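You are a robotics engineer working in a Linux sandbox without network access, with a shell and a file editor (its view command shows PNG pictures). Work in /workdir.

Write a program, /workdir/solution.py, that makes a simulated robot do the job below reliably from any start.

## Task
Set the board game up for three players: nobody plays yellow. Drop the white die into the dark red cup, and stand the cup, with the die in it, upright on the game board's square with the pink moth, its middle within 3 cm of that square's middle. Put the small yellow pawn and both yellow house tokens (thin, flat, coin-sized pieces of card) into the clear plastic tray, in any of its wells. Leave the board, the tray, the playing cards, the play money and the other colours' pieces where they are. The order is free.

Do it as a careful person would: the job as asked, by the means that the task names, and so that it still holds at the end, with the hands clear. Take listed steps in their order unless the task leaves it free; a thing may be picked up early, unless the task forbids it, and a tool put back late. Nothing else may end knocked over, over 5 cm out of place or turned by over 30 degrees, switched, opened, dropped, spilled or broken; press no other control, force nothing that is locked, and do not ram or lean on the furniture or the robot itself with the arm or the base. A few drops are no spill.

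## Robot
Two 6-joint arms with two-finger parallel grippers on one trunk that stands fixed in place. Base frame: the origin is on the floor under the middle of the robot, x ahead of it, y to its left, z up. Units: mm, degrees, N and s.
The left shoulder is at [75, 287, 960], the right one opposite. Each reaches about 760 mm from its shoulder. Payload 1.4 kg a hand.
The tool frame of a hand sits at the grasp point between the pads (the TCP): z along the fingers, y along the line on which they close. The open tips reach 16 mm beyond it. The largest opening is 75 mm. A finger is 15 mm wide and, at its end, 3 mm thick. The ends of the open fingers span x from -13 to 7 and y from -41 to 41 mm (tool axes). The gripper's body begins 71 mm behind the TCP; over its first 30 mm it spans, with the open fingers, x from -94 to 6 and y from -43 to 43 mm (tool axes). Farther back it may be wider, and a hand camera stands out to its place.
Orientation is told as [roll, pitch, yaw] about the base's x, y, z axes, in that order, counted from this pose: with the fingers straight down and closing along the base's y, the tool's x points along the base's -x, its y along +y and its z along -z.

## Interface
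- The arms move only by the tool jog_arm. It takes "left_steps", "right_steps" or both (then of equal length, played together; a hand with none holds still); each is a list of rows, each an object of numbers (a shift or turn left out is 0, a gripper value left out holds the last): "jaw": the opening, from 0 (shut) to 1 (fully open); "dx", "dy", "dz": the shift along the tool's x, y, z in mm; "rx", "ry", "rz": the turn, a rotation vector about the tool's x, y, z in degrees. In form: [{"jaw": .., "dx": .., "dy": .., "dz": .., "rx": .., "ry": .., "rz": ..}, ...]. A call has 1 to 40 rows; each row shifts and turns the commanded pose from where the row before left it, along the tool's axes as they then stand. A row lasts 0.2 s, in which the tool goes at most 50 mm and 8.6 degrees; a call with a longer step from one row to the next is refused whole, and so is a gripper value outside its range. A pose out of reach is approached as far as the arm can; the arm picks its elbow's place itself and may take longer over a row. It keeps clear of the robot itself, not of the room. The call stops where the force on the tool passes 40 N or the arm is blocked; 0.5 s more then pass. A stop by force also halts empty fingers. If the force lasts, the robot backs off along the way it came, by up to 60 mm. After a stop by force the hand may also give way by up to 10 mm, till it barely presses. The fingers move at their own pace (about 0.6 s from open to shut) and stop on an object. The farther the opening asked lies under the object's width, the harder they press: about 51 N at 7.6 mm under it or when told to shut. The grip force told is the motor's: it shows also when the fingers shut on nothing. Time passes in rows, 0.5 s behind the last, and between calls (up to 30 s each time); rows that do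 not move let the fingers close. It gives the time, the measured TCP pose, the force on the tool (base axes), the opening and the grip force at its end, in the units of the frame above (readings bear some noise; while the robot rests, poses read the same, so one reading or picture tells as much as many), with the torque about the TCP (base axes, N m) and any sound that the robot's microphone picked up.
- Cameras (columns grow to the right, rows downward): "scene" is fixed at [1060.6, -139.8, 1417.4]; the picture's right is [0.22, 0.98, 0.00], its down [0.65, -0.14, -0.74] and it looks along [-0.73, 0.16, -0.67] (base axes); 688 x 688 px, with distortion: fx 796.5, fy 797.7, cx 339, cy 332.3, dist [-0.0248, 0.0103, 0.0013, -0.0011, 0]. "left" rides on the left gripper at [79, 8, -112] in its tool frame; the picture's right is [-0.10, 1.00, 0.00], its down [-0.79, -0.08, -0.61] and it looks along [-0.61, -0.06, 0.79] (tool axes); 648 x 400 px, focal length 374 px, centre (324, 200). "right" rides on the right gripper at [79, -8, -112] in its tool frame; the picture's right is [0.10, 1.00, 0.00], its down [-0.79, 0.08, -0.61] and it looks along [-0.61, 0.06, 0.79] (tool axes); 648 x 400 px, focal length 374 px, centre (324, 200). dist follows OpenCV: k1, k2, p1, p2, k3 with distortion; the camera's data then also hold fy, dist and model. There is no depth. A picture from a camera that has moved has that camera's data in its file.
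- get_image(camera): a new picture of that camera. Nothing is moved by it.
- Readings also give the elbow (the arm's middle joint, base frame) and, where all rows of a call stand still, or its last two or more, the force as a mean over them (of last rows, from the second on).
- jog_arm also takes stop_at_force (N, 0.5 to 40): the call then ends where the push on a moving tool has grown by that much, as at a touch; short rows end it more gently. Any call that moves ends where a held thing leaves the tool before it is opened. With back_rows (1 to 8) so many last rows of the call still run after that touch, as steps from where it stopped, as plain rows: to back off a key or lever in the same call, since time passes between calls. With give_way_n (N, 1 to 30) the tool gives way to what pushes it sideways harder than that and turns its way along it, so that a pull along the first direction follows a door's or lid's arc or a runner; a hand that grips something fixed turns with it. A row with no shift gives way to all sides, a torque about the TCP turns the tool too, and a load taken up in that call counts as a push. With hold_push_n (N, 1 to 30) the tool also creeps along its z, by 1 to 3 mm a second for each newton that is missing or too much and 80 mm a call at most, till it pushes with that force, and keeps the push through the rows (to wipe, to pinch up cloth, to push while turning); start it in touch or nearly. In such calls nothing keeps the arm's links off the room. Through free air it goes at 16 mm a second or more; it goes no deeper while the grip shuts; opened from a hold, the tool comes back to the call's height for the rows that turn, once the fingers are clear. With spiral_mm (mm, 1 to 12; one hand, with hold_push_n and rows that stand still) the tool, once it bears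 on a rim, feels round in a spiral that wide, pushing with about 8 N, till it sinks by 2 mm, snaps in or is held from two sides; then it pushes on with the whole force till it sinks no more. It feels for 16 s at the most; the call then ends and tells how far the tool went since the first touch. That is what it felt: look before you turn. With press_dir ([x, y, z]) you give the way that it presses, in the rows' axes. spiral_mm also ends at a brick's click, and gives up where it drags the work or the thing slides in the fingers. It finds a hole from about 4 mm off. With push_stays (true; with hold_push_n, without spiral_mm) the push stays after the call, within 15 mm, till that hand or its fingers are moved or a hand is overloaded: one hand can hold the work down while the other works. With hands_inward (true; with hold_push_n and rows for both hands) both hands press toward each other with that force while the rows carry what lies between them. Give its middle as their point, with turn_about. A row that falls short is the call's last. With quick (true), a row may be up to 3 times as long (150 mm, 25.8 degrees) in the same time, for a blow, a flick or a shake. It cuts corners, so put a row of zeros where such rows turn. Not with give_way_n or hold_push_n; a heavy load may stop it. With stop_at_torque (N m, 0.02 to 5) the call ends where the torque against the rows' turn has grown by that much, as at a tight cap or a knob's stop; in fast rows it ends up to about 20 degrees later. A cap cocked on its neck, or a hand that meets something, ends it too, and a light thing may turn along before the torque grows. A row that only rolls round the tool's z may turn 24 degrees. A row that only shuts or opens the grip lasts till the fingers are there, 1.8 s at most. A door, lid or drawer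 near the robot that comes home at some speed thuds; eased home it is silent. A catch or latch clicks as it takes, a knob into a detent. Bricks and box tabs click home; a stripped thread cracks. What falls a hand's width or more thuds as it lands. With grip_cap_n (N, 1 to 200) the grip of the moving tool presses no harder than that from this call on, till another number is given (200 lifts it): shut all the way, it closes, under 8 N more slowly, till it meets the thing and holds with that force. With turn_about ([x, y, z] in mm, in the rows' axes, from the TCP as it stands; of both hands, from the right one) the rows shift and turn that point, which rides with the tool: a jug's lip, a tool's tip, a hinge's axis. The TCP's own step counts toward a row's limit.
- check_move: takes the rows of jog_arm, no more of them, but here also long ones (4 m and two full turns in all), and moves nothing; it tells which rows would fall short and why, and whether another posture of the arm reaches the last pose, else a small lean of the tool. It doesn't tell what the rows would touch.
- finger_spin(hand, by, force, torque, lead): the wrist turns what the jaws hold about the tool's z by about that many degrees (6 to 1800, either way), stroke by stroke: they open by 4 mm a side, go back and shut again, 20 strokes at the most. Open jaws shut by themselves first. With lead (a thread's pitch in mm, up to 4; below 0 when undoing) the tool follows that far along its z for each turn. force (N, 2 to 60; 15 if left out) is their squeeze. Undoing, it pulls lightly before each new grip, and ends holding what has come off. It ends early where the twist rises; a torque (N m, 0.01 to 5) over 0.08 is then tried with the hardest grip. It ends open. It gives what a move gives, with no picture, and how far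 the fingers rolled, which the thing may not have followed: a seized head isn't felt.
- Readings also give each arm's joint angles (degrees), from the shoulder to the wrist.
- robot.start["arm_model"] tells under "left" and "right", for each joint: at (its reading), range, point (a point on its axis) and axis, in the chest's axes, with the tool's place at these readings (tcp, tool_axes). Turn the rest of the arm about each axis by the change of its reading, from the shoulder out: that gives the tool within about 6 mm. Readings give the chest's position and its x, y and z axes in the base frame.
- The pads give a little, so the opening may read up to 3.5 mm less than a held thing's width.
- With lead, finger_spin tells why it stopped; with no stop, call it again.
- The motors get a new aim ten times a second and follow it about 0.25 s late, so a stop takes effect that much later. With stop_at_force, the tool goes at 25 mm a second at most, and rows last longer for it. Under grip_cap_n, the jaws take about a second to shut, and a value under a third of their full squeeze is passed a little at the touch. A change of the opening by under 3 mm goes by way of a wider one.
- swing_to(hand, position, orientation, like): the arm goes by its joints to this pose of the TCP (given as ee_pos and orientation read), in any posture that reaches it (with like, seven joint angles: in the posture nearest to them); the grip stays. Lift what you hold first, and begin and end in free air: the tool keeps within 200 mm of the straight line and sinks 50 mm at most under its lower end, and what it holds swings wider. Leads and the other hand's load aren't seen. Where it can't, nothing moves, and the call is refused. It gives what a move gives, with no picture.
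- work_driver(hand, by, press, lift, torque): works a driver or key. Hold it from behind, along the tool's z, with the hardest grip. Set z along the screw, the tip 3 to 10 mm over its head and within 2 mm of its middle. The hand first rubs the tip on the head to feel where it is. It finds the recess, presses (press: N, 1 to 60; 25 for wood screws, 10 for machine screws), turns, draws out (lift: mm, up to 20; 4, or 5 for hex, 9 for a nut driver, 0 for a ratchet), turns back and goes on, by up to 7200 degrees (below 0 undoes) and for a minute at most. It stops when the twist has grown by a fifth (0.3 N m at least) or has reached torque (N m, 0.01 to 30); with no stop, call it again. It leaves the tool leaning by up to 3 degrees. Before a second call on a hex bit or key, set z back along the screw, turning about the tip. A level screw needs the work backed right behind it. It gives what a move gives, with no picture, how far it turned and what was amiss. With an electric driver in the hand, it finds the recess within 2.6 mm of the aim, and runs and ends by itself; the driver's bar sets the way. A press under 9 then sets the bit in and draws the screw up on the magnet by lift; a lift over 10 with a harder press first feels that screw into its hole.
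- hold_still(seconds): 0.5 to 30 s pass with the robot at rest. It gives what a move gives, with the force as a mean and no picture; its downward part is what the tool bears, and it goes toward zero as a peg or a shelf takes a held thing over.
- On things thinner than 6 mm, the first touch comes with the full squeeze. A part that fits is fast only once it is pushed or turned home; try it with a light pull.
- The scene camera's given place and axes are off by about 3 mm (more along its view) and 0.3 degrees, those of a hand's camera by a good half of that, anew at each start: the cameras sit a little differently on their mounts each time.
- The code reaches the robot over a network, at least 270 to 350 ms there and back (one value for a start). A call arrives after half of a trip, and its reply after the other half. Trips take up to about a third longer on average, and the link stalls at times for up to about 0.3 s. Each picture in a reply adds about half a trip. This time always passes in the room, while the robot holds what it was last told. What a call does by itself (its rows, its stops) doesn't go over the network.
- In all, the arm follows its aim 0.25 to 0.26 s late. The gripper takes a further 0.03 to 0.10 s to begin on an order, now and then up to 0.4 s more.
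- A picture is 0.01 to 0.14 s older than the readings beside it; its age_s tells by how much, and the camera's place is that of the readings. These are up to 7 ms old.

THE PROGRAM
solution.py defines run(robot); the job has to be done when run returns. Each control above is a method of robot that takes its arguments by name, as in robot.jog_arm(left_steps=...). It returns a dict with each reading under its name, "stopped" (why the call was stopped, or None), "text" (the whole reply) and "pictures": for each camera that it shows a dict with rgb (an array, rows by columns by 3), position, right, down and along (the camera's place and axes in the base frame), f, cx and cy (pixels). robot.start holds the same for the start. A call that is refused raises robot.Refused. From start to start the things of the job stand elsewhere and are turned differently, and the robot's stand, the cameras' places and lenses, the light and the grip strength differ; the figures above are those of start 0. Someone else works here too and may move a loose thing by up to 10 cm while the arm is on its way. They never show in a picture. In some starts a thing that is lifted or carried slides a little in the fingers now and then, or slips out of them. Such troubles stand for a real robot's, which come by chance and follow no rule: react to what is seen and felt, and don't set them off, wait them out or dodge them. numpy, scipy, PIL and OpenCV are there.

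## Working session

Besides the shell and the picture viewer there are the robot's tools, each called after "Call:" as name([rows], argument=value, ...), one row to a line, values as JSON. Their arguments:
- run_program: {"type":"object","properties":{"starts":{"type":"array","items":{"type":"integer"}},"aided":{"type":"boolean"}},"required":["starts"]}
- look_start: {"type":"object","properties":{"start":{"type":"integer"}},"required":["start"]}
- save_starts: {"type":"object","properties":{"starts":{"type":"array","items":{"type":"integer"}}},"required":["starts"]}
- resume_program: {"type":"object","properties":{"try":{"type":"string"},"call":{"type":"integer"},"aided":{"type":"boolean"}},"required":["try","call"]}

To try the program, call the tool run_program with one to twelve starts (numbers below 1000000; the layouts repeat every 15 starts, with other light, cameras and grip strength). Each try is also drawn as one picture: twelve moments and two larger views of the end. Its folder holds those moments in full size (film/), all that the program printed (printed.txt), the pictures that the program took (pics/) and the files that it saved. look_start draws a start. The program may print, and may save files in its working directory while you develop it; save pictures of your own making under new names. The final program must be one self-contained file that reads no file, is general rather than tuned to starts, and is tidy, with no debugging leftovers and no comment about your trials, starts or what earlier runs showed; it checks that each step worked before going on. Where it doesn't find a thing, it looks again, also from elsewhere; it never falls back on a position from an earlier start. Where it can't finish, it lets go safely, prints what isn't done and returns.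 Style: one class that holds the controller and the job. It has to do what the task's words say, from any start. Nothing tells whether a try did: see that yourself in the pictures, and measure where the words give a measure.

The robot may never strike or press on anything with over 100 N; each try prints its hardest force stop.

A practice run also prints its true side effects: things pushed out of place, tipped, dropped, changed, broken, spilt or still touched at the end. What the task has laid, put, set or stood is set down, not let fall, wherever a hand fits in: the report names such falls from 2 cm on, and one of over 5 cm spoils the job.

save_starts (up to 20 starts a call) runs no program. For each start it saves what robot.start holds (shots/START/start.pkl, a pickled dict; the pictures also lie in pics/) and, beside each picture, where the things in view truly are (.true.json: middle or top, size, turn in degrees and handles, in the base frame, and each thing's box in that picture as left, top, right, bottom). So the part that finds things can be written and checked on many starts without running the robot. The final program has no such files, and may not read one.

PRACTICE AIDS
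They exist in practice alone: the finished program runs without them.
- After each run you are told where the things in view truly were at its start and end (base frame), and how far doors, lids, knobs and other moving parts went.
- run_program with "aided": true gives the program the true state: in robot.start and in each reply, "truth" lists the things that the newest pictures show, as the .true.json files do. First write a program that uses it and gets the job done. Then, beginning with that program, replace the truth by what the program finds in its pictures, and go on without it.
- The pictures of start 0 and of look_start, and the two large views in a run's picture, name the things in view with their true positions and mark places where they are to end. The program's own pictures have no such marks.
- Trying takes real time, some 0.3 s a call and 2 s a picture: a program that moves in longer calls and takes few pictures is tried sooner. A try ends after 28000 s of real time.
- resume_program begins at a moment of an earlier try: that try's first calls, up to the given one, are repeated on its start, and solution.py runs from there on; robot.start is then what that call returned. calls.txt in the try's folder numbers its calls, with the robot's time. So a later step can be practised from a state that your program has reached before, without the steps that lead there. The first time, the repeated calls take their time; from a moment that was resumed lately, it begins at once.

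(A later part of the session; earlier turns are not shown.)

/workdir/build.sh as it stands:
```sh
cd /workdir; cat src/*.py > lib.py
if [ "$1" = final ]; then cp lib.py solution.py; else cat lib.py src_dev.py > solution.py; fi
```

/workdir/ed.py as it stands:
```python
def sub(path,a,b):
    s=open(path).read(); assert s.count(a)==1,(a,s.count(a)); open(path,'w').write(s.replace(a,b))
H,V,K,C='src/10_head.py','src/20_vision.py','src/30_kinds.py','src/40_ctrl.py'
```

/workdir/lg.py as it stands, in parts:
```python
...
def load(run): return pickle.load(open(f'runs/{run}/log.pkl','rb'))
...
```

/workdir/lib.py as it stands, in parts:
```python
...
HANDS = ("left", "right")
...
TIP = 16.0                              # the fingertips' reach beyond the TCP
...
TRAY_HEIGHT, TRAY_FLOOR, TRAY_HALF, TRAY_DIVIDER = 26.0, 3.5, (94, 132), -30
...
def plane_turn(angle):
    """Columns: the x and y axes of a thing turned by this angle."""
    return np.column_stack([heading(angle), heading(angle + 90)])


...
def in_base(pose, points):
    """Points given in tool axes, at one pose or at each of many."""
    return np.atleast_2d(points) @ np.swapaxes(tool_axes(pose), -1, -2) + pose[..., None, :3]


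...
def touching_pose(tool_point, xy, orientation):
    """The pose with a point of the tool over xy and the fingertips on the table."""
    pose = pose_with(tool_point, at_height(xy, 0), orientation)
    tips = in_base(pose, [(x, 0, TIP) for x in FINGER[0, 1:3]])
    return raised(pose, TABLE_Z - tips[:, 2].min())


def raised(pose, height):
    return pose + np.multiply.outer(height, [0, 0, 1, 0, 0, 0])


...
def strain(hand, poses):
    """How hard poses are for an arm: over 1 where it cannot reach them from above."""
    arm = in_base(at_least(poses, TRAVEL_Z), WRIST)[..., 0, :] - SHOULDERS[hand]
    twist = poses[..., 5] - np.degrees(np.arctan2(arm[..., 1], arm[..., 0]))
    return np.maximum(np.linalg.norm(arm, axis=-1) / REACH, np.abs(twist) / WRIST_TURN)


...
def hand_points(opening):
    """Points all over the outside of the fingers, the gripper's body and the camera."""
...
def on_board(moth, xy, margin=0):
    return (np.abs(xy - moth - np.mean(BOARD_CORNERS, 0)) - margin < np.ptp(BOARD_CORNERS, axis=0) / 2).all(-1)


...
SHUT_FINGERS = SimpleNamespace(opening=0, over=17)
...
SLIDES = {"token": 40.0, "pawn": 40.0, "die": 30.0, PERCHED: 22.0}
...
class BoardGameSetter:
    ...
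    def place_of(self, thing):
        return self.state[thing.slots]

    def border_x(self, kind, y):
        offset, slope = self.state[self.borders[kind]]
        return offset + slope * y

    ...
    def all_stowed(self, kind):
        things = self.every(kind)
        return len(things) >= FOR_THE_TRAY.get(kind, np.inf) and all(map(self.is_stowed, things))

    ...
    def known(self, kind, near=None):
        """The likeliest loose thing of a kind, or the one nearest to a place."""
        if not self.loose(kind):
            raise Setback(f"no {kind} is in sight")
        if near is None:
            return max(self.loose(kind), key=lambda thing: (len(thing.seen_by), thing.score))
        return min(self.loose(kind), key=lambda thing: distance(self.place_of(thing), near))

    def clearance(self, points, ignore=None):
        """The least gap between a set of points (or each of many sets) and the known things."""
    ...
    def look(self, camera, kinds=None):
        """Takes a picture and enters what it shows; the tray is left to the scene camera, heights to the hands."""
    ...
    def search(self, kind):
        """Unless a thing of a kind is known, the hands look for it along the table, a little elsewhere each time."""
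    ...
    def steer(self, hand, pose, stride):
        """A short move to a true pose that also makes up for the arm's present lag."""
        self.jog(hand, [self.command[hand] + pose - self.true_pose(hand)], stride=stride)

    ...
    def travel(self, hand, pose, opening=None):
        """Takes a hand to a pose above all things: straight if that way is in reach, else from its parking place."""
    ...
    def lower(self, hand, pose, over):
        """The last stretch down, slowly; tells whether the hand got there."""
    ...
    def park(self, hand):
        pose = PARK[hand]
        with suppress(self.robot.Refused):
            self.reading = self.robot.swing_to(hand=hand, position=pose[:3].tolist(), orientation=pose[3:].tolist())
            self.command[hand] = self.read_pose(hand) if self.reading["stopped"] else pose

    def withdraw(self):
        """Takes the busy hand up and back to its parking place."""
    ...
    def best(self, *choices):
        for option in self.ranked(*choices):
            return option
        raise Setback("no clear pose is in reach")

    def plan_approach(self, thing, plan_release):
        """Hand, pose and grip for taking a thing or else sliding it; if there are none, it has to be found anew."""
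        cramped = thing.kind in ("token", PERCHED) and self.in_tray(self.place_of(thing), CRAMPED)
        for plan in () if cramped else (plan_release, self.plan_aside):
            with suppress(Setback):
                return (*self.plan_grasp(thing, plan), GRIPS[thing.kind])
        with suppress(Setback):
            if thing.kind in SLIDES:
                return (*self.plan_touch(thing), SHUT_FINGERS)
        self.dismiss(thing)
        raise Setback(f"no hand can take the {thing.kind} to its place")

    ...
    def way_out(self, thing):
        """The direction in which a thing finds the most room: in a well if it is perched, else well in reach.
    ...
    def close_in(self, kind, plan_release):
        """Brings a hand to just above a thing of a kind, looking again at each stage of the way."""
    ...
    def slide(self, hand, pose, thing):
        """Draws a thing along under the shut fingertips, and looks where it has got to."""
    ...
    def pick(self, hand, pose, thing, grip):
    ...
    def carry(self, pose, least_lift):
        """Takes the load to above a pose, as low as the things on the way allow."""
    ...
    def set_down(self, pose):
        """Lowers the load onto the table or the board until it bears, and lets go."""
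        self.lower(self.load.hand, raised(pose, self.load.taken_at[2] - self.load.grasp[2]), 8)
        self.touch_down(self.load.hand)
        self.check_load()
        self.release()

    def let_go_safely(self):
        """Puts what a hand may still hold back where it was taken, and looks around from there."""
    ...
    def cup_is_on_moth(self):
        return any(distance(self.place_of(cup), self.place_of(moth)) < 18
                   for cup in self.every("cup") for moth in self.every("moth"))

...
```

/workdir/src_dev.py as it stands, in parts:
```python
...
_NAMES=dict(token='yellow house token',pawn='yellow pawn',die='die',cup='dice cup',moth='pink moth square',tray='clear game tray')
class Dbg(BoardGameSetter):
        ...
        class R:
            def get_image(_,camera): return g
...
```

```bash
cd /workdir && python - <<'E'
from ed import *
sub(C,'''            if thing.kind in SLIDES:
''','''            # The die is slid only once the cup is out of the way, which mostly makes room for gripping it.
            if thing.kind in SLIDES and (thing.kind != "die" or self.cup_is_on_moth()):
''')
E
sh build.sh
cat > exp16.py <<'E'

def run(robot):
    import contextlib
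    s=Dbg(robot); out=open('dev.txt','w'); res=[]
    rng=np.random.default_rng(int(abs(robot.start['left_ee_pos'][0])*10)+SEED)
    def truth(kind):
        T=robot.get_image(camera='scene')['truth']; T=T['things'] if isinstance(T,dict) else T
        tr=[t for t in T if t['name']=='clear game tray'][0]; t=[t for t in T if t['name']==_NAMES[kind]]
        if not t: return 'hidden'
        t=t[0]; loc=(np.array(t['centre'])-tr['centre'])[:2]@plane_turn(tr['yaw'])
        return f"{np.array(t['centre']).astype(int)} rim{(np.abs(loc)-TRAY_HALF).max():.0f} tray{np.array(tr['centre'][:2]).astype(int)}"
    def grab(kind):
        for i in range(7):
            s.withdraw(); s.look('scene'); res.append(truth(kind)); s.approach=None
            try:
                s.search(kind)
                if s.all_stowed(kind): res.append('STOWED?'); return False
                h,p,t,g=s.close_in(kind,s.plan_in_tray)
                if g is SHUT_FINGERS:
                    res.append(f'slide(y{t.yaw:.0f} {s.way_out(t)} {p[3:].astype(int)})'); s.slide(h,p,t)
                else:
                    s.pick(h,p,t,g); res.append('GRIP'); return True
            except Setback as e:
                res.append(str(e)[:40]); s.spoilt+=[s.approach] if s.approach else []; s.let_go_safely()
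        return False
    def plant(kind):
        h=s.load.hand; tray=s.known('tray'); R=plane_turn(tray.yaw); g=s.load.grasp
        for _ in range(3000):
            ax=rng.integers(2); n=np.eye(2)[ax]*rng.choice([-1,1]); loc=n*TRAY_HALF+np.eye(2)[1-ax]*rng.uniform(-.9,.9)*TRAY_HALF
            q=s.place_of(tray)+R@loc; n=R@n
            pose=np.r_[q+30*n,g[2],0,g[4],rng.uniform(-110,110)]
            if q[0]<s.border_x('edge',0)+60 or q[0]>560 or strain(h,pose)>.98 or s.clearance(in_base(pose,hand_points(40)))<4 or on_board(s.place_of(s.known('moth')),q+60*n,10): continue
            d=rng.uniform(8,20)
            P=[raised(touching_pose((0,0,TIP),q+d*n,(0,pt,y)),2) for pt in(0,-10,-20,-30) for y in range(-120,121,10)]
            P=[p for p in P if strain(h,p+np.pad(45*n,(0,4)))<1 and s.clearance(in_base(p+np.pad(45*n,(0,4)),hand_points(0)))>10]
            try: _,e=s.best([h],P,[-p[4]/4 for p in P],0)
            except Setback: continue
            break
        else: raise RuntimeError('no spot')
        s.carry(pose,18); s.set_down(pose)
        b=e+np.pad((58-d)*n,(0,4)); s.travel(h,raised(b,35),0); s.lower(h,b,17); s.steer(h,e,4); s.steer(h,e,4); s.steer(h,raised(e+np.pad(8*n,(0,4)),30),6)
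    s.cup_is_on_moth=lambda:True
    try:
        with contextlib.redirect_stdout(out):
            for h in HANDS: s.park(h)
            for k in range(N+1):
                ok=grab(KIND); res.append('\n')
                if not ok or k==N: break
                try: plant(KIND)
                except Setback as e: res.append('plant:'+str(e)[:30]); s.let_go_safely()
    finally:
        out.close(); print(' | '.join(res))
E
cat > mkb.sh <<'E'
cd /workdir; cat src/*.py > lib.py; (cat lib.py src_dev.py exp16.py; echo "KIND='$1'; N=$2; SEED=${3:-0}") > solution.py
E
```

```text
(no output)
```

Call:
run_program(starts=[187], aided=true)

```text
start 187: the program ran to its end; ended at 272 s after 142 calls; force stops 0; side effects: none; picture: runs/057_start187/film.png
truly, at the start (base frame, mm): die middle [453.0, 99.0, 746.0], turned -94.0 degrees; dice cup middle [415.0, -90.0, 778.0], turned -43.0 degrees; pink moth square top [545.0, -168.0, 741.0], turned -90.0 degrees; yellow pawn middle [425.0, 103.0, 745.0], turned -90.0 degrees; clear game tray middle [618.0, 191.0, 753.0], turned -176.0 degrees; yellow house token middle [466.0, 62.0, 740.0], turned -41.0 degrees; yellow house token middle [389.0, 428.0, 740.0], turned -169.0 degrees; yellow-backed purple crab card middle [444.0, -199.0, 740.0]; yellow-backed golden moth card middle [451.0, -197.0, 744.0]; yellow-backed night moth card middle [450.0, -197.0, 743.0]; yellow-backed silver whale card middle [453.0, -196.0, 746.0]; yellow-backed sand crab card middle [448.0, -199.0, 742.0]; yellow-backed white egret card middle [454.0, -197.0, 745.0]; yellow-backed turtle card middle [446.0, -201.0, 741.0]; yellow-backed red crane card middle [453.0, -198.0, 745.0]; yellow-backed speckled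 hen card middle [452.0, -200.0, 744.0]
truly, at the end (base frame, mm): dice cup middle [541.0, -175.0, 778.0], turned -44.0 degrees; pink moth square top [546.0, -168.0, 741.0], turned -90.0 degrees; yellow pawn middle [583.0, 115.0, 749.0], turned -122.0 degrees; clear game tray middle [618.0, 191.0, 753.0], turned -176.0 degrees; yellow house token middle [577.0, 161.0, 744.0], turned -26.0 degrees; yellow house token middle [581.0, 262.0, 744.0], turned -168.0 degrees; blue-backed golden carp card middle [455.0, -302.0, 746.0]; blue-backed squid card middle [451.0, -307.0, 741.0]; blue-backed pink moth card middle [450.0, -297.0, 740.0]; blue-backed yellow fish card middle [454.0, -309.0, 742.0]; blue-backed golden pheasant card middle [457.0, -303.0, 745.0]; blue-backed blue whale card middle [453.0, -293.0, 741.0]; blue-backed red beetle card middle [456.0, -307.0, 743.0]; blue-backed green carp card middle [458.0, -298.0, 745.0]; blue-backed brown snail card middle [458.0, -306.0, 744.0]; blue-backed green snail card middle [456.0, -292.0, 742.0]
truly, parts that move: game box lid turns from 0 (shut) to 150 (open) degrees: -0 at the start, -0 to -0 on the way, -0 at the end
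The game is set up for three players.
```

```bash
cd /workdir && sh build.sh && cat >> solution.py <<'E'
_run=run
def run(robot):
    if 'arm_model' not in robot.start: robot.start['arm_model']=ARM
    Dbg.die_in_cup=property(lambda s:True,lambda s,v:None)
    _run(robot)
E
python - <<'E' >> solution.py
import pickle; print('ARM=',pickle.load(open('/workdir/shots/0/start.pkl','rb'))['arm_model'])
E
python -c "import solution"
```

```text
(no output)
```

Call:
resume_program(try="056_start187", call=136, aided=true)

```text
start 187: the program ran to its end; ended at 785 s after 241 calls; force stops 0; side effects: yellow house token was let fall 3 cm into its place; picture: runs/058_start187/film.png
truly, at the start (base frame, mm): die middle [453.0, 99.0, 746.0], turned -94.0 degrees; dice cup middle [415.0, -90.0, 778.0], turned -43.0 degrees; pink moth square top [545.0, -168.0, 741.0], turned -90.0 degrees; yellow pawn middle [425.0, 103.0, 745.0], turned -90.0 degrees; clear game tray middle [618.0, 191.0, 753.0], turned -176.0 degrees; yellow house token middle [466.0, 62.0, 740.0], turned -41.0 degrees; yellow house token middle [389.0, 428.0, 740.0], turned -169.0 degrees; yellow-backed purple crab card middle [444.0, -199.0, 740.0]; yellow-backed golden moth card middle [451.0, -197.0, 744.0]; yellow-backed night moth card middle [450.0, -197.0, 743.0]; yellow-backed silver whale card middle [453.0, -196.0, 746.0]; yellow-backed sand crab card middle [448.0, -199.0, 742.0]; yellow-backed white egret card middle [454.0, -197.0, 745.0]; yellow-backed turtle card middle [446.0, -201.0, 741.0]; yellow-backed red crane card middle [453.0, -198.0, 745.0]; yellow-backed speckled hen card middle [452.0, -200.0, 744.0]
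truly, at the end (base frame, mm): dice cup middle [541.0, -173.0, 778.0], turned -45.0 degrees; pink moth square top [545.0, -168.0, 741.0], turned -90.0 degrees; yellow pawn middle [562.0, 259.0, 749.0], turned -86.0 degrees; clear game tray middle [618.0, 191.0, 753.0], turned -176.0 degrees; yellow house token middle [547.0, 128.0, 744.0], turned -43.0 degrees; yellow house token middle [584.0, 161.0, 744.0], turned -166.0 degrees; blue-backed golden carp card middle [455.0, -302.0, 746.0]; blue-backed squid card middle [451.0, -307.0, 741.0]; blue-backed pink moth card middle [450.0, -297.0, 740.0]; blue-backed yellow fish card middle [454.0, -309.0, 742.0]; blue-backed golden pheasant card middle [457.0, -303.0, 745.0]; blue-backed blue whale card middle [453.0, -293.0, 741.0]; blue-backed red beetle card middle [456.0, -307.0, 743.0]; blue-backed green carp card middle [458.0, -298.0, 745.0]; blue-backed brown snail card middle [458.0, -306.0, 744.0]; blue-backed green snail card middle [456.0, -292.0, 742.0]
truly, parts that move: game box lid turns from 0 (shut) to 150 (open) degrees: -0 at the start, -0 to -0 on the way, -0 at the end
Setback: no moth is in sight.
Setback: no moth is in sight.
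Setback: no moth is in sight.
Setback: no moth is in sight.
Setback: no moth is in sight.
Setback: no moth is in sight.
Setback: no moth is in sight.
Setback: no moth is in sight.
Setback: no moth is in sight.
Setback: no moth is in sight.
Setback: no moth is in sight.
Setback: no moth is in sight.
Not done: the cup is not on the moth square.
```

```bash
cd /workdir && cut -c1-260 runs/058*/dev.txt
```

```text
[1 scene t=268.6] 
     cup[ 537. -176.] s0.95 e[-4.4 -2.9] | tray[618. 189.]184 s0.78 e[ 0.1 -1.7] | token[581. 159.] s0.71 e[-3.4 -2.1] | token[544. 125.] s0.71 e[-3.4 -2.9] | pawn[532.  38.]190 s0.87 e[-4.1 -2.5] | die[650. -69.]85 s0.83 e[114.9 100.1] | die[611. -69.]85 s0.7
[2 left t=275.5] [376.  10. 930.  -0.  -0.   1.]
     pawn[533.  36.]189 s0.83 e[-2.5 -5.1]   unseen: ['cup', 'tray', 'token', 'token', 'die', 'die'] 0.9s
[3 left t=279.2] [377. 190. 921.   1.   1.   0.]
     token[581. 157.] s0.64 e[-2.7 -4.4] | token[545. 123.] s0.63 e[-2.3 -4.9]   unseen: ['cup', 'tray', 'pawn', 'die', 'die'] 0.9s
[4 right t=287.4] [ 371. -170.  928.    0.   -0.   -0.]
     cup[ 540. -175.] s0.95 e[-1.  -1.9] | pawn[534.  38.]188 s0.73 e[-2.3 -3.4]   unseen: ['tray', 'token', 'token', 'die', 'die'] 1.0s
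[5 left t=294.9] [374. 371. 928.   0.  -0.   1.]
        unseen: ['cup', 'tray', 'token', 'token', 'pawn', 'die', 'die'] 0.8s
[6 right t=302.6] [ 372. -329.  924.   -0.   -0.   -0.]
        unseen: ['cup', 'tray', 'token', 'token', 'pawn', 'die', 'die'] 0.9s
[7 left t=310.6] [374. 498. 927.   0.  -0.   0.]
        unseen: ['cup', 'tray', 'token', 'token', 'pawn', 'die', 'die'] 0.8s
[8 left t=316.5] [446.   9. 927.   0. -20.   0.]
     cup[ 540. -174.] s0.91 e[-1.  -1.4] | token[582. 159.] s0.74 e[-2.3 -1.7] | token[545. 126.] s0.74 e[-1.7 -2.4] | pawn[535.  39.]190 s0.90 e[-1.5 -1.8] | die[596. -63.]90 s0.80   unseen: ['tray', 'die'] 1.4s
[9 left t=320.8] [446. 192. 922.   0. -17.   0.]
     token[582. 160.] s0.73 e[-2.2 -1.3] | token[546. 126.] s0.75 e[-1.5 -2. ] | pawn[535.  39.]189 s0.81 e[-1.4 -1.5]   unseen: ['cup', 'tray', 'die', 'die'] 1.0s
[10 right t=329.6] [ 442. -169.  923.   -0.  -18.   -0.]
     cup[ 540. -174.] s0.96 e[-0.8 -1. ] | pawn[535.  40.]189 s0.86 e[-1.2 -1.2] | die[590. -67.]85 s0.80   unseen: ['tray', 'token', 'token', 'die'] 1.4s
[11 left t=338.4] [443. 371. 925.  -1. -17.   1.]
     token[582. 160.] s0.69 e[-2.1 -0.9]   unseen: ['cup', 'tray', 'token', 'pawn', 'die', 'die'] 1.1s
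[12 right t=347.1] [ 440. -330.  926.   -0.  -17.   -0.]
     cup[ 540. -175.] s0.92 e[-1.  -1.8]   unseen: ['tray', 'token', 'token', 'pawn', 'die', 'die'] 1.1s
[13 left t=356.1] [442. 497. 927.  -1. -17.   1.]
        unseen: ['cup', 'tray', 'token', 'token', 'pawn', 'die', 'die'] 0.7s
Setback: no moth is in sight.
[14 scene t=361.3] 
     cup[ 540. -175.] s0.92 e[-1.3 -1.7] | tray[619. 191.]184 s0.78 e[ 1.5 -0. ] | token[582. 160.] s0.69 e[-2.4 -0.5] | token[545. 127.] s0.75 e[-1.9 -1.4] | pawn[534.  40.]189 s0.86 e[-1.8 -0.7] | die[651. -67.]85 s0.83 | die[606. -61.]90 s0.79   unseen: [] 
[15 right t=367.9] [374. -30. 926.  -2.   0.  -1.]
     pawn[533.  42.]190 s0.89 e[-2.6  1.5]   unseen: ['cup', 'tray', 'token', 'token', 'die', 'die'] 0.9s
[16 left t=375.8] [373. 151. 927.   1.  -2.   0.]
     token[581. 162.] s0.62 e[-3.4  1.1] | token[544. 128.] s0.62 e[-2.8  0. ]   unseen: ['cup', 'tray', 'pawn', 'die', 'die'] 0.9s
[17 right t=383.4] [ 372. -210.  927.   -1.    1.   -0.]
     cup[ 539. -174.] s0.92 e[-2.2 -0.9]   unseen: ['tray', 'token', 'token', 'pawn', 'die', 'die'] 0.9s
[18 left t=391.1] [371. 331. 924.   0.   0.   0.]
        unseen: ['cup', 'tray', 'token', 'token', 'pawn', 'die', 'die'] 0.8s
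[19 right t=398.6] [ 370. -368.  926.    0.    0.   -0.]
        unseen: ['cup', 'tray', 'token', 'token', 'pawn', 'die', 'die'] 1.0s
[20 left t=406.5] [375. 458. 925.   0.   0.  -0.]
     die[521. 657.]170 s0.80   unseen: ['cup', 'tray', 'token', 'token', 'pawn', 'die', 'die'] 0.9s
[21 right t=415.4] [444. -29. 928.  -1. -17.   0.]
     cup[ 540. -175.] s0.98 e[-1.1 -1.7] | token[581. 162.] s0.72 e[-3.   1.5] | token[545. 129.] s0.74 e[-2.1  1. ] | pawn[534.  42.]190 s0.91 e[-1.9  1.4] | die[647. -65.]90 s0.79 | die[591. -65.]0 s0.79   unseen: ['tray', 'die'] 1.3s
[22 left t=424.7] [445. 150. 929.  -1. -19.   1.]
     token[581. 162.] s0.74 e[-2.8  1.3] | token[545. 129.] s0.74 e[-2.   0.7] | pawn[534.  42.]189 s0.85 e[-2.   1.1] | die[596. -55.]90 s0.83 | die[635. -49.]90 s0.79   unseen: ['cup', 'tray', 'die', 'die'] 1.1s
[23 right t=433.6] [ 443. -213.  926.   -1.  -17.    0.]
     cup[ 540. -175.] s0.97 e[-0.9 -1.7]   unseen: ['tray', 'token', 'token', 'pawn', 'die', 'die', 'die', 'die'] 1.1s
[24 left t=442.5] [440. 329. 927.  -1. -18.   1.]
     token[581. 163.] s0.69 e[-2.8  1.6] | token[545. 129.] s0.71 e[-2.   0.6]   unseen: ['cup', 'tray', 'pawn', 'die', 'die', 'die', 'die'] 1.0s
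[25 right t=451.1] [ 440. -369.  924.   -0.  -17.    0.]
     cup[ 540. -175.] s0.95 e[-0.7 -1.9]   unseen: ['tray', 'token', 'token', 'pawn', 'die', 'die', 'die', 'die'] 1.0s
[26 left t=459.9] [442. 457. 926.  -1. -17.   1.]
        unseen: ['cup', 'tray', 'token', 'token', 'pawn', 'die', 'die', 'die', 'die'] 0.8s
Setback: no moth is in sight.
[27 scene t=465.2] 
     cup[ 540. -175.] s0.95 e[-0.9 -1.8] | tray[619. 193.]184 s0.78 e[0.8 2.4] | token[581. 163.] s0.69 e[-2.8  1.6] | token[545. 129.] s0.71 e[-2.3  0.7] | pawn[534.  42.]189 s0.85 e[-2.2  1.2] | die[649. -65.]90 s0.79 | die[605. -66.]90 s0.80   unseen: ['die
[28 right t=471.6] [373. -72. 925.  -2.   1.  -0.]
        unseen: ['cup', 'tray', 'token', 'token', 'pawn', 'die', 'die', 'die', 'die'] 0.9s
[29 left t=479.5] [373. 112. 928.   1.  -2.   0.]
     token[581. 162.] s0.61 e[-3.1  1.5] | token[544. 129.] s0.54 e[-2.5  0.7] | pawn[534.  42.]189 s0.76 e[-2.3  1.1]   unseen: ['cup', 'tray', 'die', 'die', 'die', 'die'] 1.0s
[30 right t=487.1] [ 369. -250.  925.   -1.    1.   -1.]
     cup[ 540. -175.] s0.95 e[-1.2 -1.7]   unseen: ['tray', 'token', 'token', 'pawn', 'die', 'die', 'die', 'die'] 1.0s
[31 left t=494.9] [372. 290. 926.   1.  -0.   1.]
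        unseen: ['cup', 'tray', 'token', 'token', 'pawn', 'die', 'die', 'die', 'die'] 0.8s
[32 right t=502.6] [ 371. -410.  927.    0.   -0.   -0.]
        unseen: ['cup', 'tray', 'token', 'token', 'pawn', 'die', 'die', 'die', 'die'] 1.0s
[33 left t=510.5] [370. 420. 925.   0.   0.   0.]
        unseen: ['cup', 'tray', 'token', 'token', 'pawn', 'die', 'die', 'die', 'die'] 0.8s
[34 right t=519.1] [446. -73. 924.  -2. -17.   0.]
     cup[ 540. -175.] s0.98 e[-1.2 -2. ] | token[545. 129.] s0.73 e[-2.3  0.9] | pawn[534.  42.]190 s0.90 e[-2.   1.4]   unseen: ['tray', 'token', 'die', 'die', 'die', 'die'] 1.2s
[35 left t=528.8] [443. 110. 924.  -1. -19.   1.]
     token[581. 163.] s0.73 e[-2.9  1.7] | token[545. 129.] s0.72 e[-2.2  1.1] | pawn[534.  42.]189 s0.84 e[-2.   1.4] | die[635. -54.]85 s0.85 | die[596. -55.]95 s0.80   unseen: ['cup', 'tray', 'die'] 1.1s
[36 right t=537.6] [ 439. -253.  924.   -1.  -17.    0.]
     cup[ 540. -175.] s0.98 e[-1.  -1.9] | die[596. -77.]95 s0.80   unseen: ['tray', 'token', 'token', 'pawn', 'die', 'die', 'die'] 1.2s
[37 left t=546.5] [438. 288. 927.  -1. -18.   1.]
     token[581. 163.] s0.70 e[-3.   1.6] | token[545. 129.] s0.72 e[-2.2  0.9]   unseen: ['cup', 'tray', 'pawn', 'die', 'die', 'die', 'die'] 1.0s
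[38 right t=555.2] [ 439. -409.  929.    0.  -17.    0.]
     die[ 641. -458.]90 s0.80   unseen: ['cup', 'tray', 'token', 'token', 'pawn', 'die', 'die', 'die', 'die'] 1.2s
[39 left t=564.0] [439. 415. 928.  -2. -17.   1.]
        unseen: ['cup', 'tray', 'token', 'token', 'pawn', 'die', 'die', 'die', 'die', 'die'] 0.8s
Setback: no moth is in sight.
[40 scene t=569.2] 
     cup[ 540. -175.] s0.98 e[-1.3 -1.7] | tray[619. 193.]185 s0.78 e[0.6 2.1] | token[581. 163.] s0.70 e[-2.9  1.6] | token[545. 129.] s0.72 e[-2.4  0.8] | pawn[534.  42.]189 s0.84 e[-2.4  1.3] | die[651. -66.]85 s0.83 | die[606. -60.]90 s0.79   unseen: ['die
== pick pawn
[41 left t=576.2] [444.  61. 877.  -2. -31.  -8.]
     token[581. 163.] s0.75 e[-2.7  1.6] | token[545. 129.] s0.79 e[-2.1  0.9] | pawn[534.  42.]192 s0.75 e[-2.   1.4] | die[591. -55.]90 s0.83   unseen: ['cup', 'tray', 'die', 'die', 'die', 'die', 'die'] 1.2s
[42 left t=582.0] [525.  42. 811.  -0. -31. -10.]
     token[581. 163.] s0.79 e[-3.1  2.3] | token[545. 130.] s0.96 e[-2.2  1.7] | pawn[535.  43.]190 s0.93 e[-1.4  2. ]   unseen: ['cup', 'tray', 'die', 'die', 'die', 'die', 'die', 'die'] 1.0s
== slide pawn [534.6  43. ] [-1.   0.1]
  lower left [523.7  44.6 770.4   0.  -30.  -10. ] miss [ 2.   1.9  1.6 -0.  -0.2  0.1] lag [ 1.6 -1.9  9.4 -0.1 -0.9  0.2] True
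  touch [ 0.7 -0.4 -7.9 -0.1 -0.1  0. ] lag 11.5
[43 left t=595.7] [481.  56. 816.  -0. -31.  -9.]
     token[545. 130.] s0.84 e[-2.1  1.6] | pawn[522.  -3.]134 s1.03 e[1.1 0. ]   unseen: ['cup', 'tray', 'token', 'die', 'die', 'die', 'die', 'die', 'die'] 1.0s
[44 scene t=603.5] 
     cup[ 540. -174.] s0.98 e[-1.1 -0.7] | tray[619. 194.]185 s0.78 e[0.6 3. ] | token[581. 163.] s0.79 e[-2.9  2.4] | token[545. 130.] s0.84 e[-2.3  1.6] | die[651. -65.]85 s0.83 | pawn[520.  -2.]134 s1.03 e[-0.6  0.7] | die[606. -65.]90 s0.79   unseen: ['die
== pick pawn
[45 left t=611.7] [457.  64. 878.  -1. -33. -44.]
     pawn[520.  -3.]133 s0.98 e[-0.8 -0.2]   unseen: ['cup', 'tray', 'token', 'token', 'die', 'die', 'die', 'die', 'die', 'die'] 0.9s
[46 left t=617.1] [526.  -8. 798.   0. -33. -47.]
     pawn[520.  -4.]133 s0.98 e[-0.7 -0.9]   unseen: ['cup', 'tray', 'token', 'token', 'die', 'die', 'die', 'die', 'die', 'die'] 0.9s
  lower left [522.6  -6.4 756.7   0.  -32.  -47.3] miss [-0.7 -0.5  0.4  0.2  0.1  0.1] lag [ 2.1 -1.1  7.2  0.  -0.4 -0.2] True
  touch [ 0.1  0.1 -0.3  0.   0.  -0. ] lag 11.9
  grip left 41.9 -> 12.4 slide [ 3.5 -0.1]
  carried pawn [556.1 261.2 789.2  -1.  -29.1  -0.1] w 12.4 12.4
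[47 scene t=635.8] 
     tray[618. 193.]185 s0.73 e[0.3 2.5]   unseen: ['cup', 'token', 'token', 'die', 'die', 'die', 'die', 'die', 'die'] 0.7s
  lower left [563.5 263.7 776.1   0.  -30.    0. ] miss [ 3.3  0.3  2.3  0.2 -0.5  0.3] lag [ 1.2 -1.6  7.6 -0.2 -0.6 -0.1] True
  touch [  1.   -0.1 -10.   -0.    0.    0. ] lag 7.6
  grip left 12.4 -> 22.1 slide [0.  0.5]
[48 left t=647.8] [564. 264. 805.   0. -29.   0.]
     token[581. 164.] s1.00 e[-2.6  2.7] | pawn[561. 261.]181 s0.98 e[-0.7  2.2]   unseen: ['cup', 'tray', 'token', 'die', 'die', 'die', 'die', 'die', 'die'] 0.9s
[49 scene t=655.5] 
     cup[ 540. -174.] s0.98 e[-1.3 -0.6] | tray[618. 194.]185 s0.78 e[0.3 2.9] | token[581. 164.] s1.00 e[-2.7  2.5] | token[544. 129.] s0.84 e[-2.6  1.4] | die[651. -65.]85 s0.82 | die[606. -65.]90 s0.80 | pawn[561. 261.]181 s0.98 e[-1.4  2.3]   unseen: ['die
[50 right t=661.7] [ 373. -113.  925.   -2.    1.   -1.]
     cup[ 540. -173.] s0.95 e[-1.2 -0.5]   unseen: ['tray', 'token', 'token', 'die', 'die', 'die', 'die', 'die', 'die', 'pawn'] 1.0s
[51 left t=670.0] [377.  72. 925.   1.  -3.   0.]
     token[544. 129.] s0.63 e[-2.8  1.3]   unseen: ['cup', 'tray', 'token', 'die', 'die', 'die', 'die', 'die', 'die', 'pawn'] 0.9s
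[52 right t=677.6] [ 370. -291.  925.   -1.    0.   -0.]
        unseen: ['cup', 'tray', 'token', 'token', 'die', 'die', 'die', 'die', 'die', 'die', 'pawn'] 1.2s
[53 left t=685.6] [371. 251. 924.   1.  -1.   1.]
     token[581. 163.] s0.62 e[-3.   2.3] | pawn[560. 261.]183 s0.68 e[-1.8  1.7]   unseen: ['cup', 'tray', 'token', 'die', 'die', 'die', 'die', 'die', 'die'] 0.8s
[54 right t=693.2] [ 374. -447.  925.    0.   -0.   -0.]
        unseen: ['cup', 'tray', 'token', 'token', 'die', 'die', 'die', 'die', 'die', 'die', 'pawn'] 0.9s
[55 left t=700.9] [367. 378. 924.   0.   0.   1.]
        unseen: ['cup', 'tray', 'token', 'token', 'die', 'die', 'die', 'die', 'die', 'die', 'pawn'] 0.7s
[56 right t=709.2] [ 439. -114.  926.   -2.  -16.    0.]
     cup[ 540. -173.] s0.97 e[-0.9  0.2] | die[591. -58.]80 s0.81 | die[645. -65.]90 s0.78   unseen: ['tray', 'token', 'token', 'die', 'die', 'pawn'] 1.2s
[57 left t=718.8] [441.  71. 924.  -0. -20.   1.]
     token[581. 163.] s0.74 e[-2.8  1.8] | token[544. 129.] s0.75 e[-2.6  0.8] | pawn[560. 260.]178 s0.73 e[-1.7  1.3] | die[596. -52.]90 s0.81   unseen: ['cup', 'tray', 'die', 'die', 'die'] 1.1s
[58 right t=727.6] [ 441. -292.  926.   -1.  -17.   -0.]
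     cup[ 540. -173.] s0.96 e[-0.8  0.1] | die[591. -77.]0 s0.81 | die[ 603. -440.]90 s0.81 | die[ 630. -440.]90 s0.79   unseen: ['tray', 'token', 'token', 'die', 'die', 'pawn', 'die', 'die'] 1.2s
[59 left t=736.6] [438. 249. 926.  -1. -18.   1.]
     token[581. 163.] s0.70 e[-2.9  1.7] | token[544. 129.] s0.72 e[-2.5  0.7] | pawn[560. 260.]181 s0.91 e[-1.6  0.8]   unseen: ['cup', 'tray', 'die', 'die', 'die', 'die', 'die', 'die', 'die'] 1.0s
[60 right t=745.4] [ 443. -449.  926.    1.  -18.   -0.]
     die[ 643. -457.]90 s0.80   unseen: ['cup', 'tray', 'token', 'token', 'die', 'pawn', 'die', 'die', 'die', 'die', 'die'] 1.1s
[61 left t=754.3] [439. 375. 925.  -1. -18.   1.]
     token[581. 163.] s0.67 e[-2.9  2. ] | pawn[560. 260.]182 s0.73 e[-1.6  0.9]   unseen: ['cup', 'tray', 'token', 'die', 'die', 'die', 'die', 'die', 'die', 'die'] 1.1s
Setback: no moth is in sight.
[62 scene t=759.8] 
     cup[ 540. -173.] s0.96 e[-0.7 -0.2] | tray[618. 193.]184 s0.78 e[-0.   2.2] | token[581. 163.] s0.67 e[-2.7  1.8] | token[545. 129.] s0.72 e[-2.4  0.6] | pawn[560. 260.]182 s0.73 e[-1.8  0.9] | die[648. -65.]90 s0.78 | die[607. -60.]90 s0.79   unseen: ['d
Setback: no moth is in sight.
[63 scene t=759.8] 
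     cup[ 540. -173.] s0.96 e[-0.8 -0.3] | tray[618. 193.]184 s0.77 e[-0.4  2.2] | token[581. 163.] s0.67 e[-2.6  1.6] | token[545. 129.] s0.72 e[-2.4  0.5] | pawn[560. 260.]182 s0.73 e[-2.   0.9] | die[650. -66.]90 s0.78 | die[607. -60.]90 s0.79   unseen: ['d
Setback: no moth is in sight.
[64 scene t=759.8] 
     cup[ 540. -173.] s0.96 e[-1.  -0.3] | tray[617. 193.]184 s0.77 e[-0.7  2.1] | token[581. 163.] s0.67 e[-2.5  1.6] | token[545. 129.] s0.72 e[-2.4  0.5] | pawn[560. 260.]182 s0.73 e[-2.3  1. ] | die[650. -66.]90 s0.78 | die[607. -60.]90 s0.79   unseen: ['d
Setback: no moth is in sight.
[65 scene t=759.8] 
     cup[ 540. -173.] s0.96 e[-1.2 -0.3] | tray[617. 193.]185 s0.77 e[-0.6  2. ] | token[582. 163.] s0.67 e[-2.5  1.6] | token[545. 129.] s0.72 e[-2.5  0.5] | pawn[560. 260.]182 s0.73 e[-2.5  1.1] | die[651. -66.]90 s0.78 | die[607. -60.]90 s0.80   unseen: ['d
Setback: no moth is in sight.
[66 scene t=759.8] 
     cup[ 540. -173.] s0.96 e[-1.4 -0.3] | tray[617. 193.]185 s0.77 e[-0.5  1.9] | token[582. 162.] s0.67 e[-2.4  1.5] | token[545. 129.] s0.72 e[-2.5  0.5] | pawn[559. 260.]182 s0.73 e[-2.6  1.2] | die[651. -66.]90 s0.78 | die[607. -66.]90 s0.80   unseen: ['d
Setback: no moth is in sight.
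[67 scene t=759.8] 
     cup[ 539. -173.] s0.96 e[-1.5 -0.3] | tray[618. 193.]185 s0.77 e[-0.5  1.8] | token[582. 162.] s0.67 e[-2.4  1.4] | token[544. 129.] s0.72 e[-2.5  0.5] | pawn[559. 260.]182 s0.73 e[-2.8  1.2] | die[651. -66.]90 s0.78 | die[607. -63.]90 s0.80   unseen: ['d
Setback: no moth is in sight.
[68 scene t=759.8] 
     cup[ 539. -173.] s0.96 e[-1.7 -0.3] | tray[617. 193.]184 s0.77 e[-0.7  1.7] | token[582. 162.] s0.67 e[-2.4  1.3] | token[544. 129.] s0.72 e[-2.5  0.6] | pawn[559. 260.]182 s0.73 e[-2.9  1.2] | die[651. -66.]90 s0.78 | die[607. -64.]90 s0.79   unseen: ['d
Setback: no moth is in sight.
[69 scene t=759.8] 
     cup[ 539. -173.] s0.96 e[-1.8 -0.3] | tray[617. 193.]185 s0.77 e[-0.7  1.7] | token[582. 162.] s0.67 e[-2.4  1.3] | token[544. 129.] s0.72 e[-2.5  0.6] | pawn[559. 260.]182 s0.73 e[-3.1  1.3] | die[651. -66.]90 s0.78 | die[607. -63.]90 s0.80   unseen: ['d
Setback: no moth is in sight.
[70 scene t=759.8] 
     cup[ 539. -173.] s0.96 e[-1.9 -0.3] | tray[617. 193.]184 s0.77 e[-0.9  1.6] | token[582. 162.] s0.67 e[-2.4  1.3] | token[544. 129.] s0.72 e[-2.5  0.6] | pawn[559. 260.]182 s0.73 e[-3.2  1.3] | die[651. -66.]90 s0.78 | die[607. -62.]90 s0.80   unseen: ['d
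Not done: the cup is not on the moth square.
```

```bash
cd /workdir && sh mkb.sh pawn 4 && python -c "import solution"
```

```text
(no output)
```

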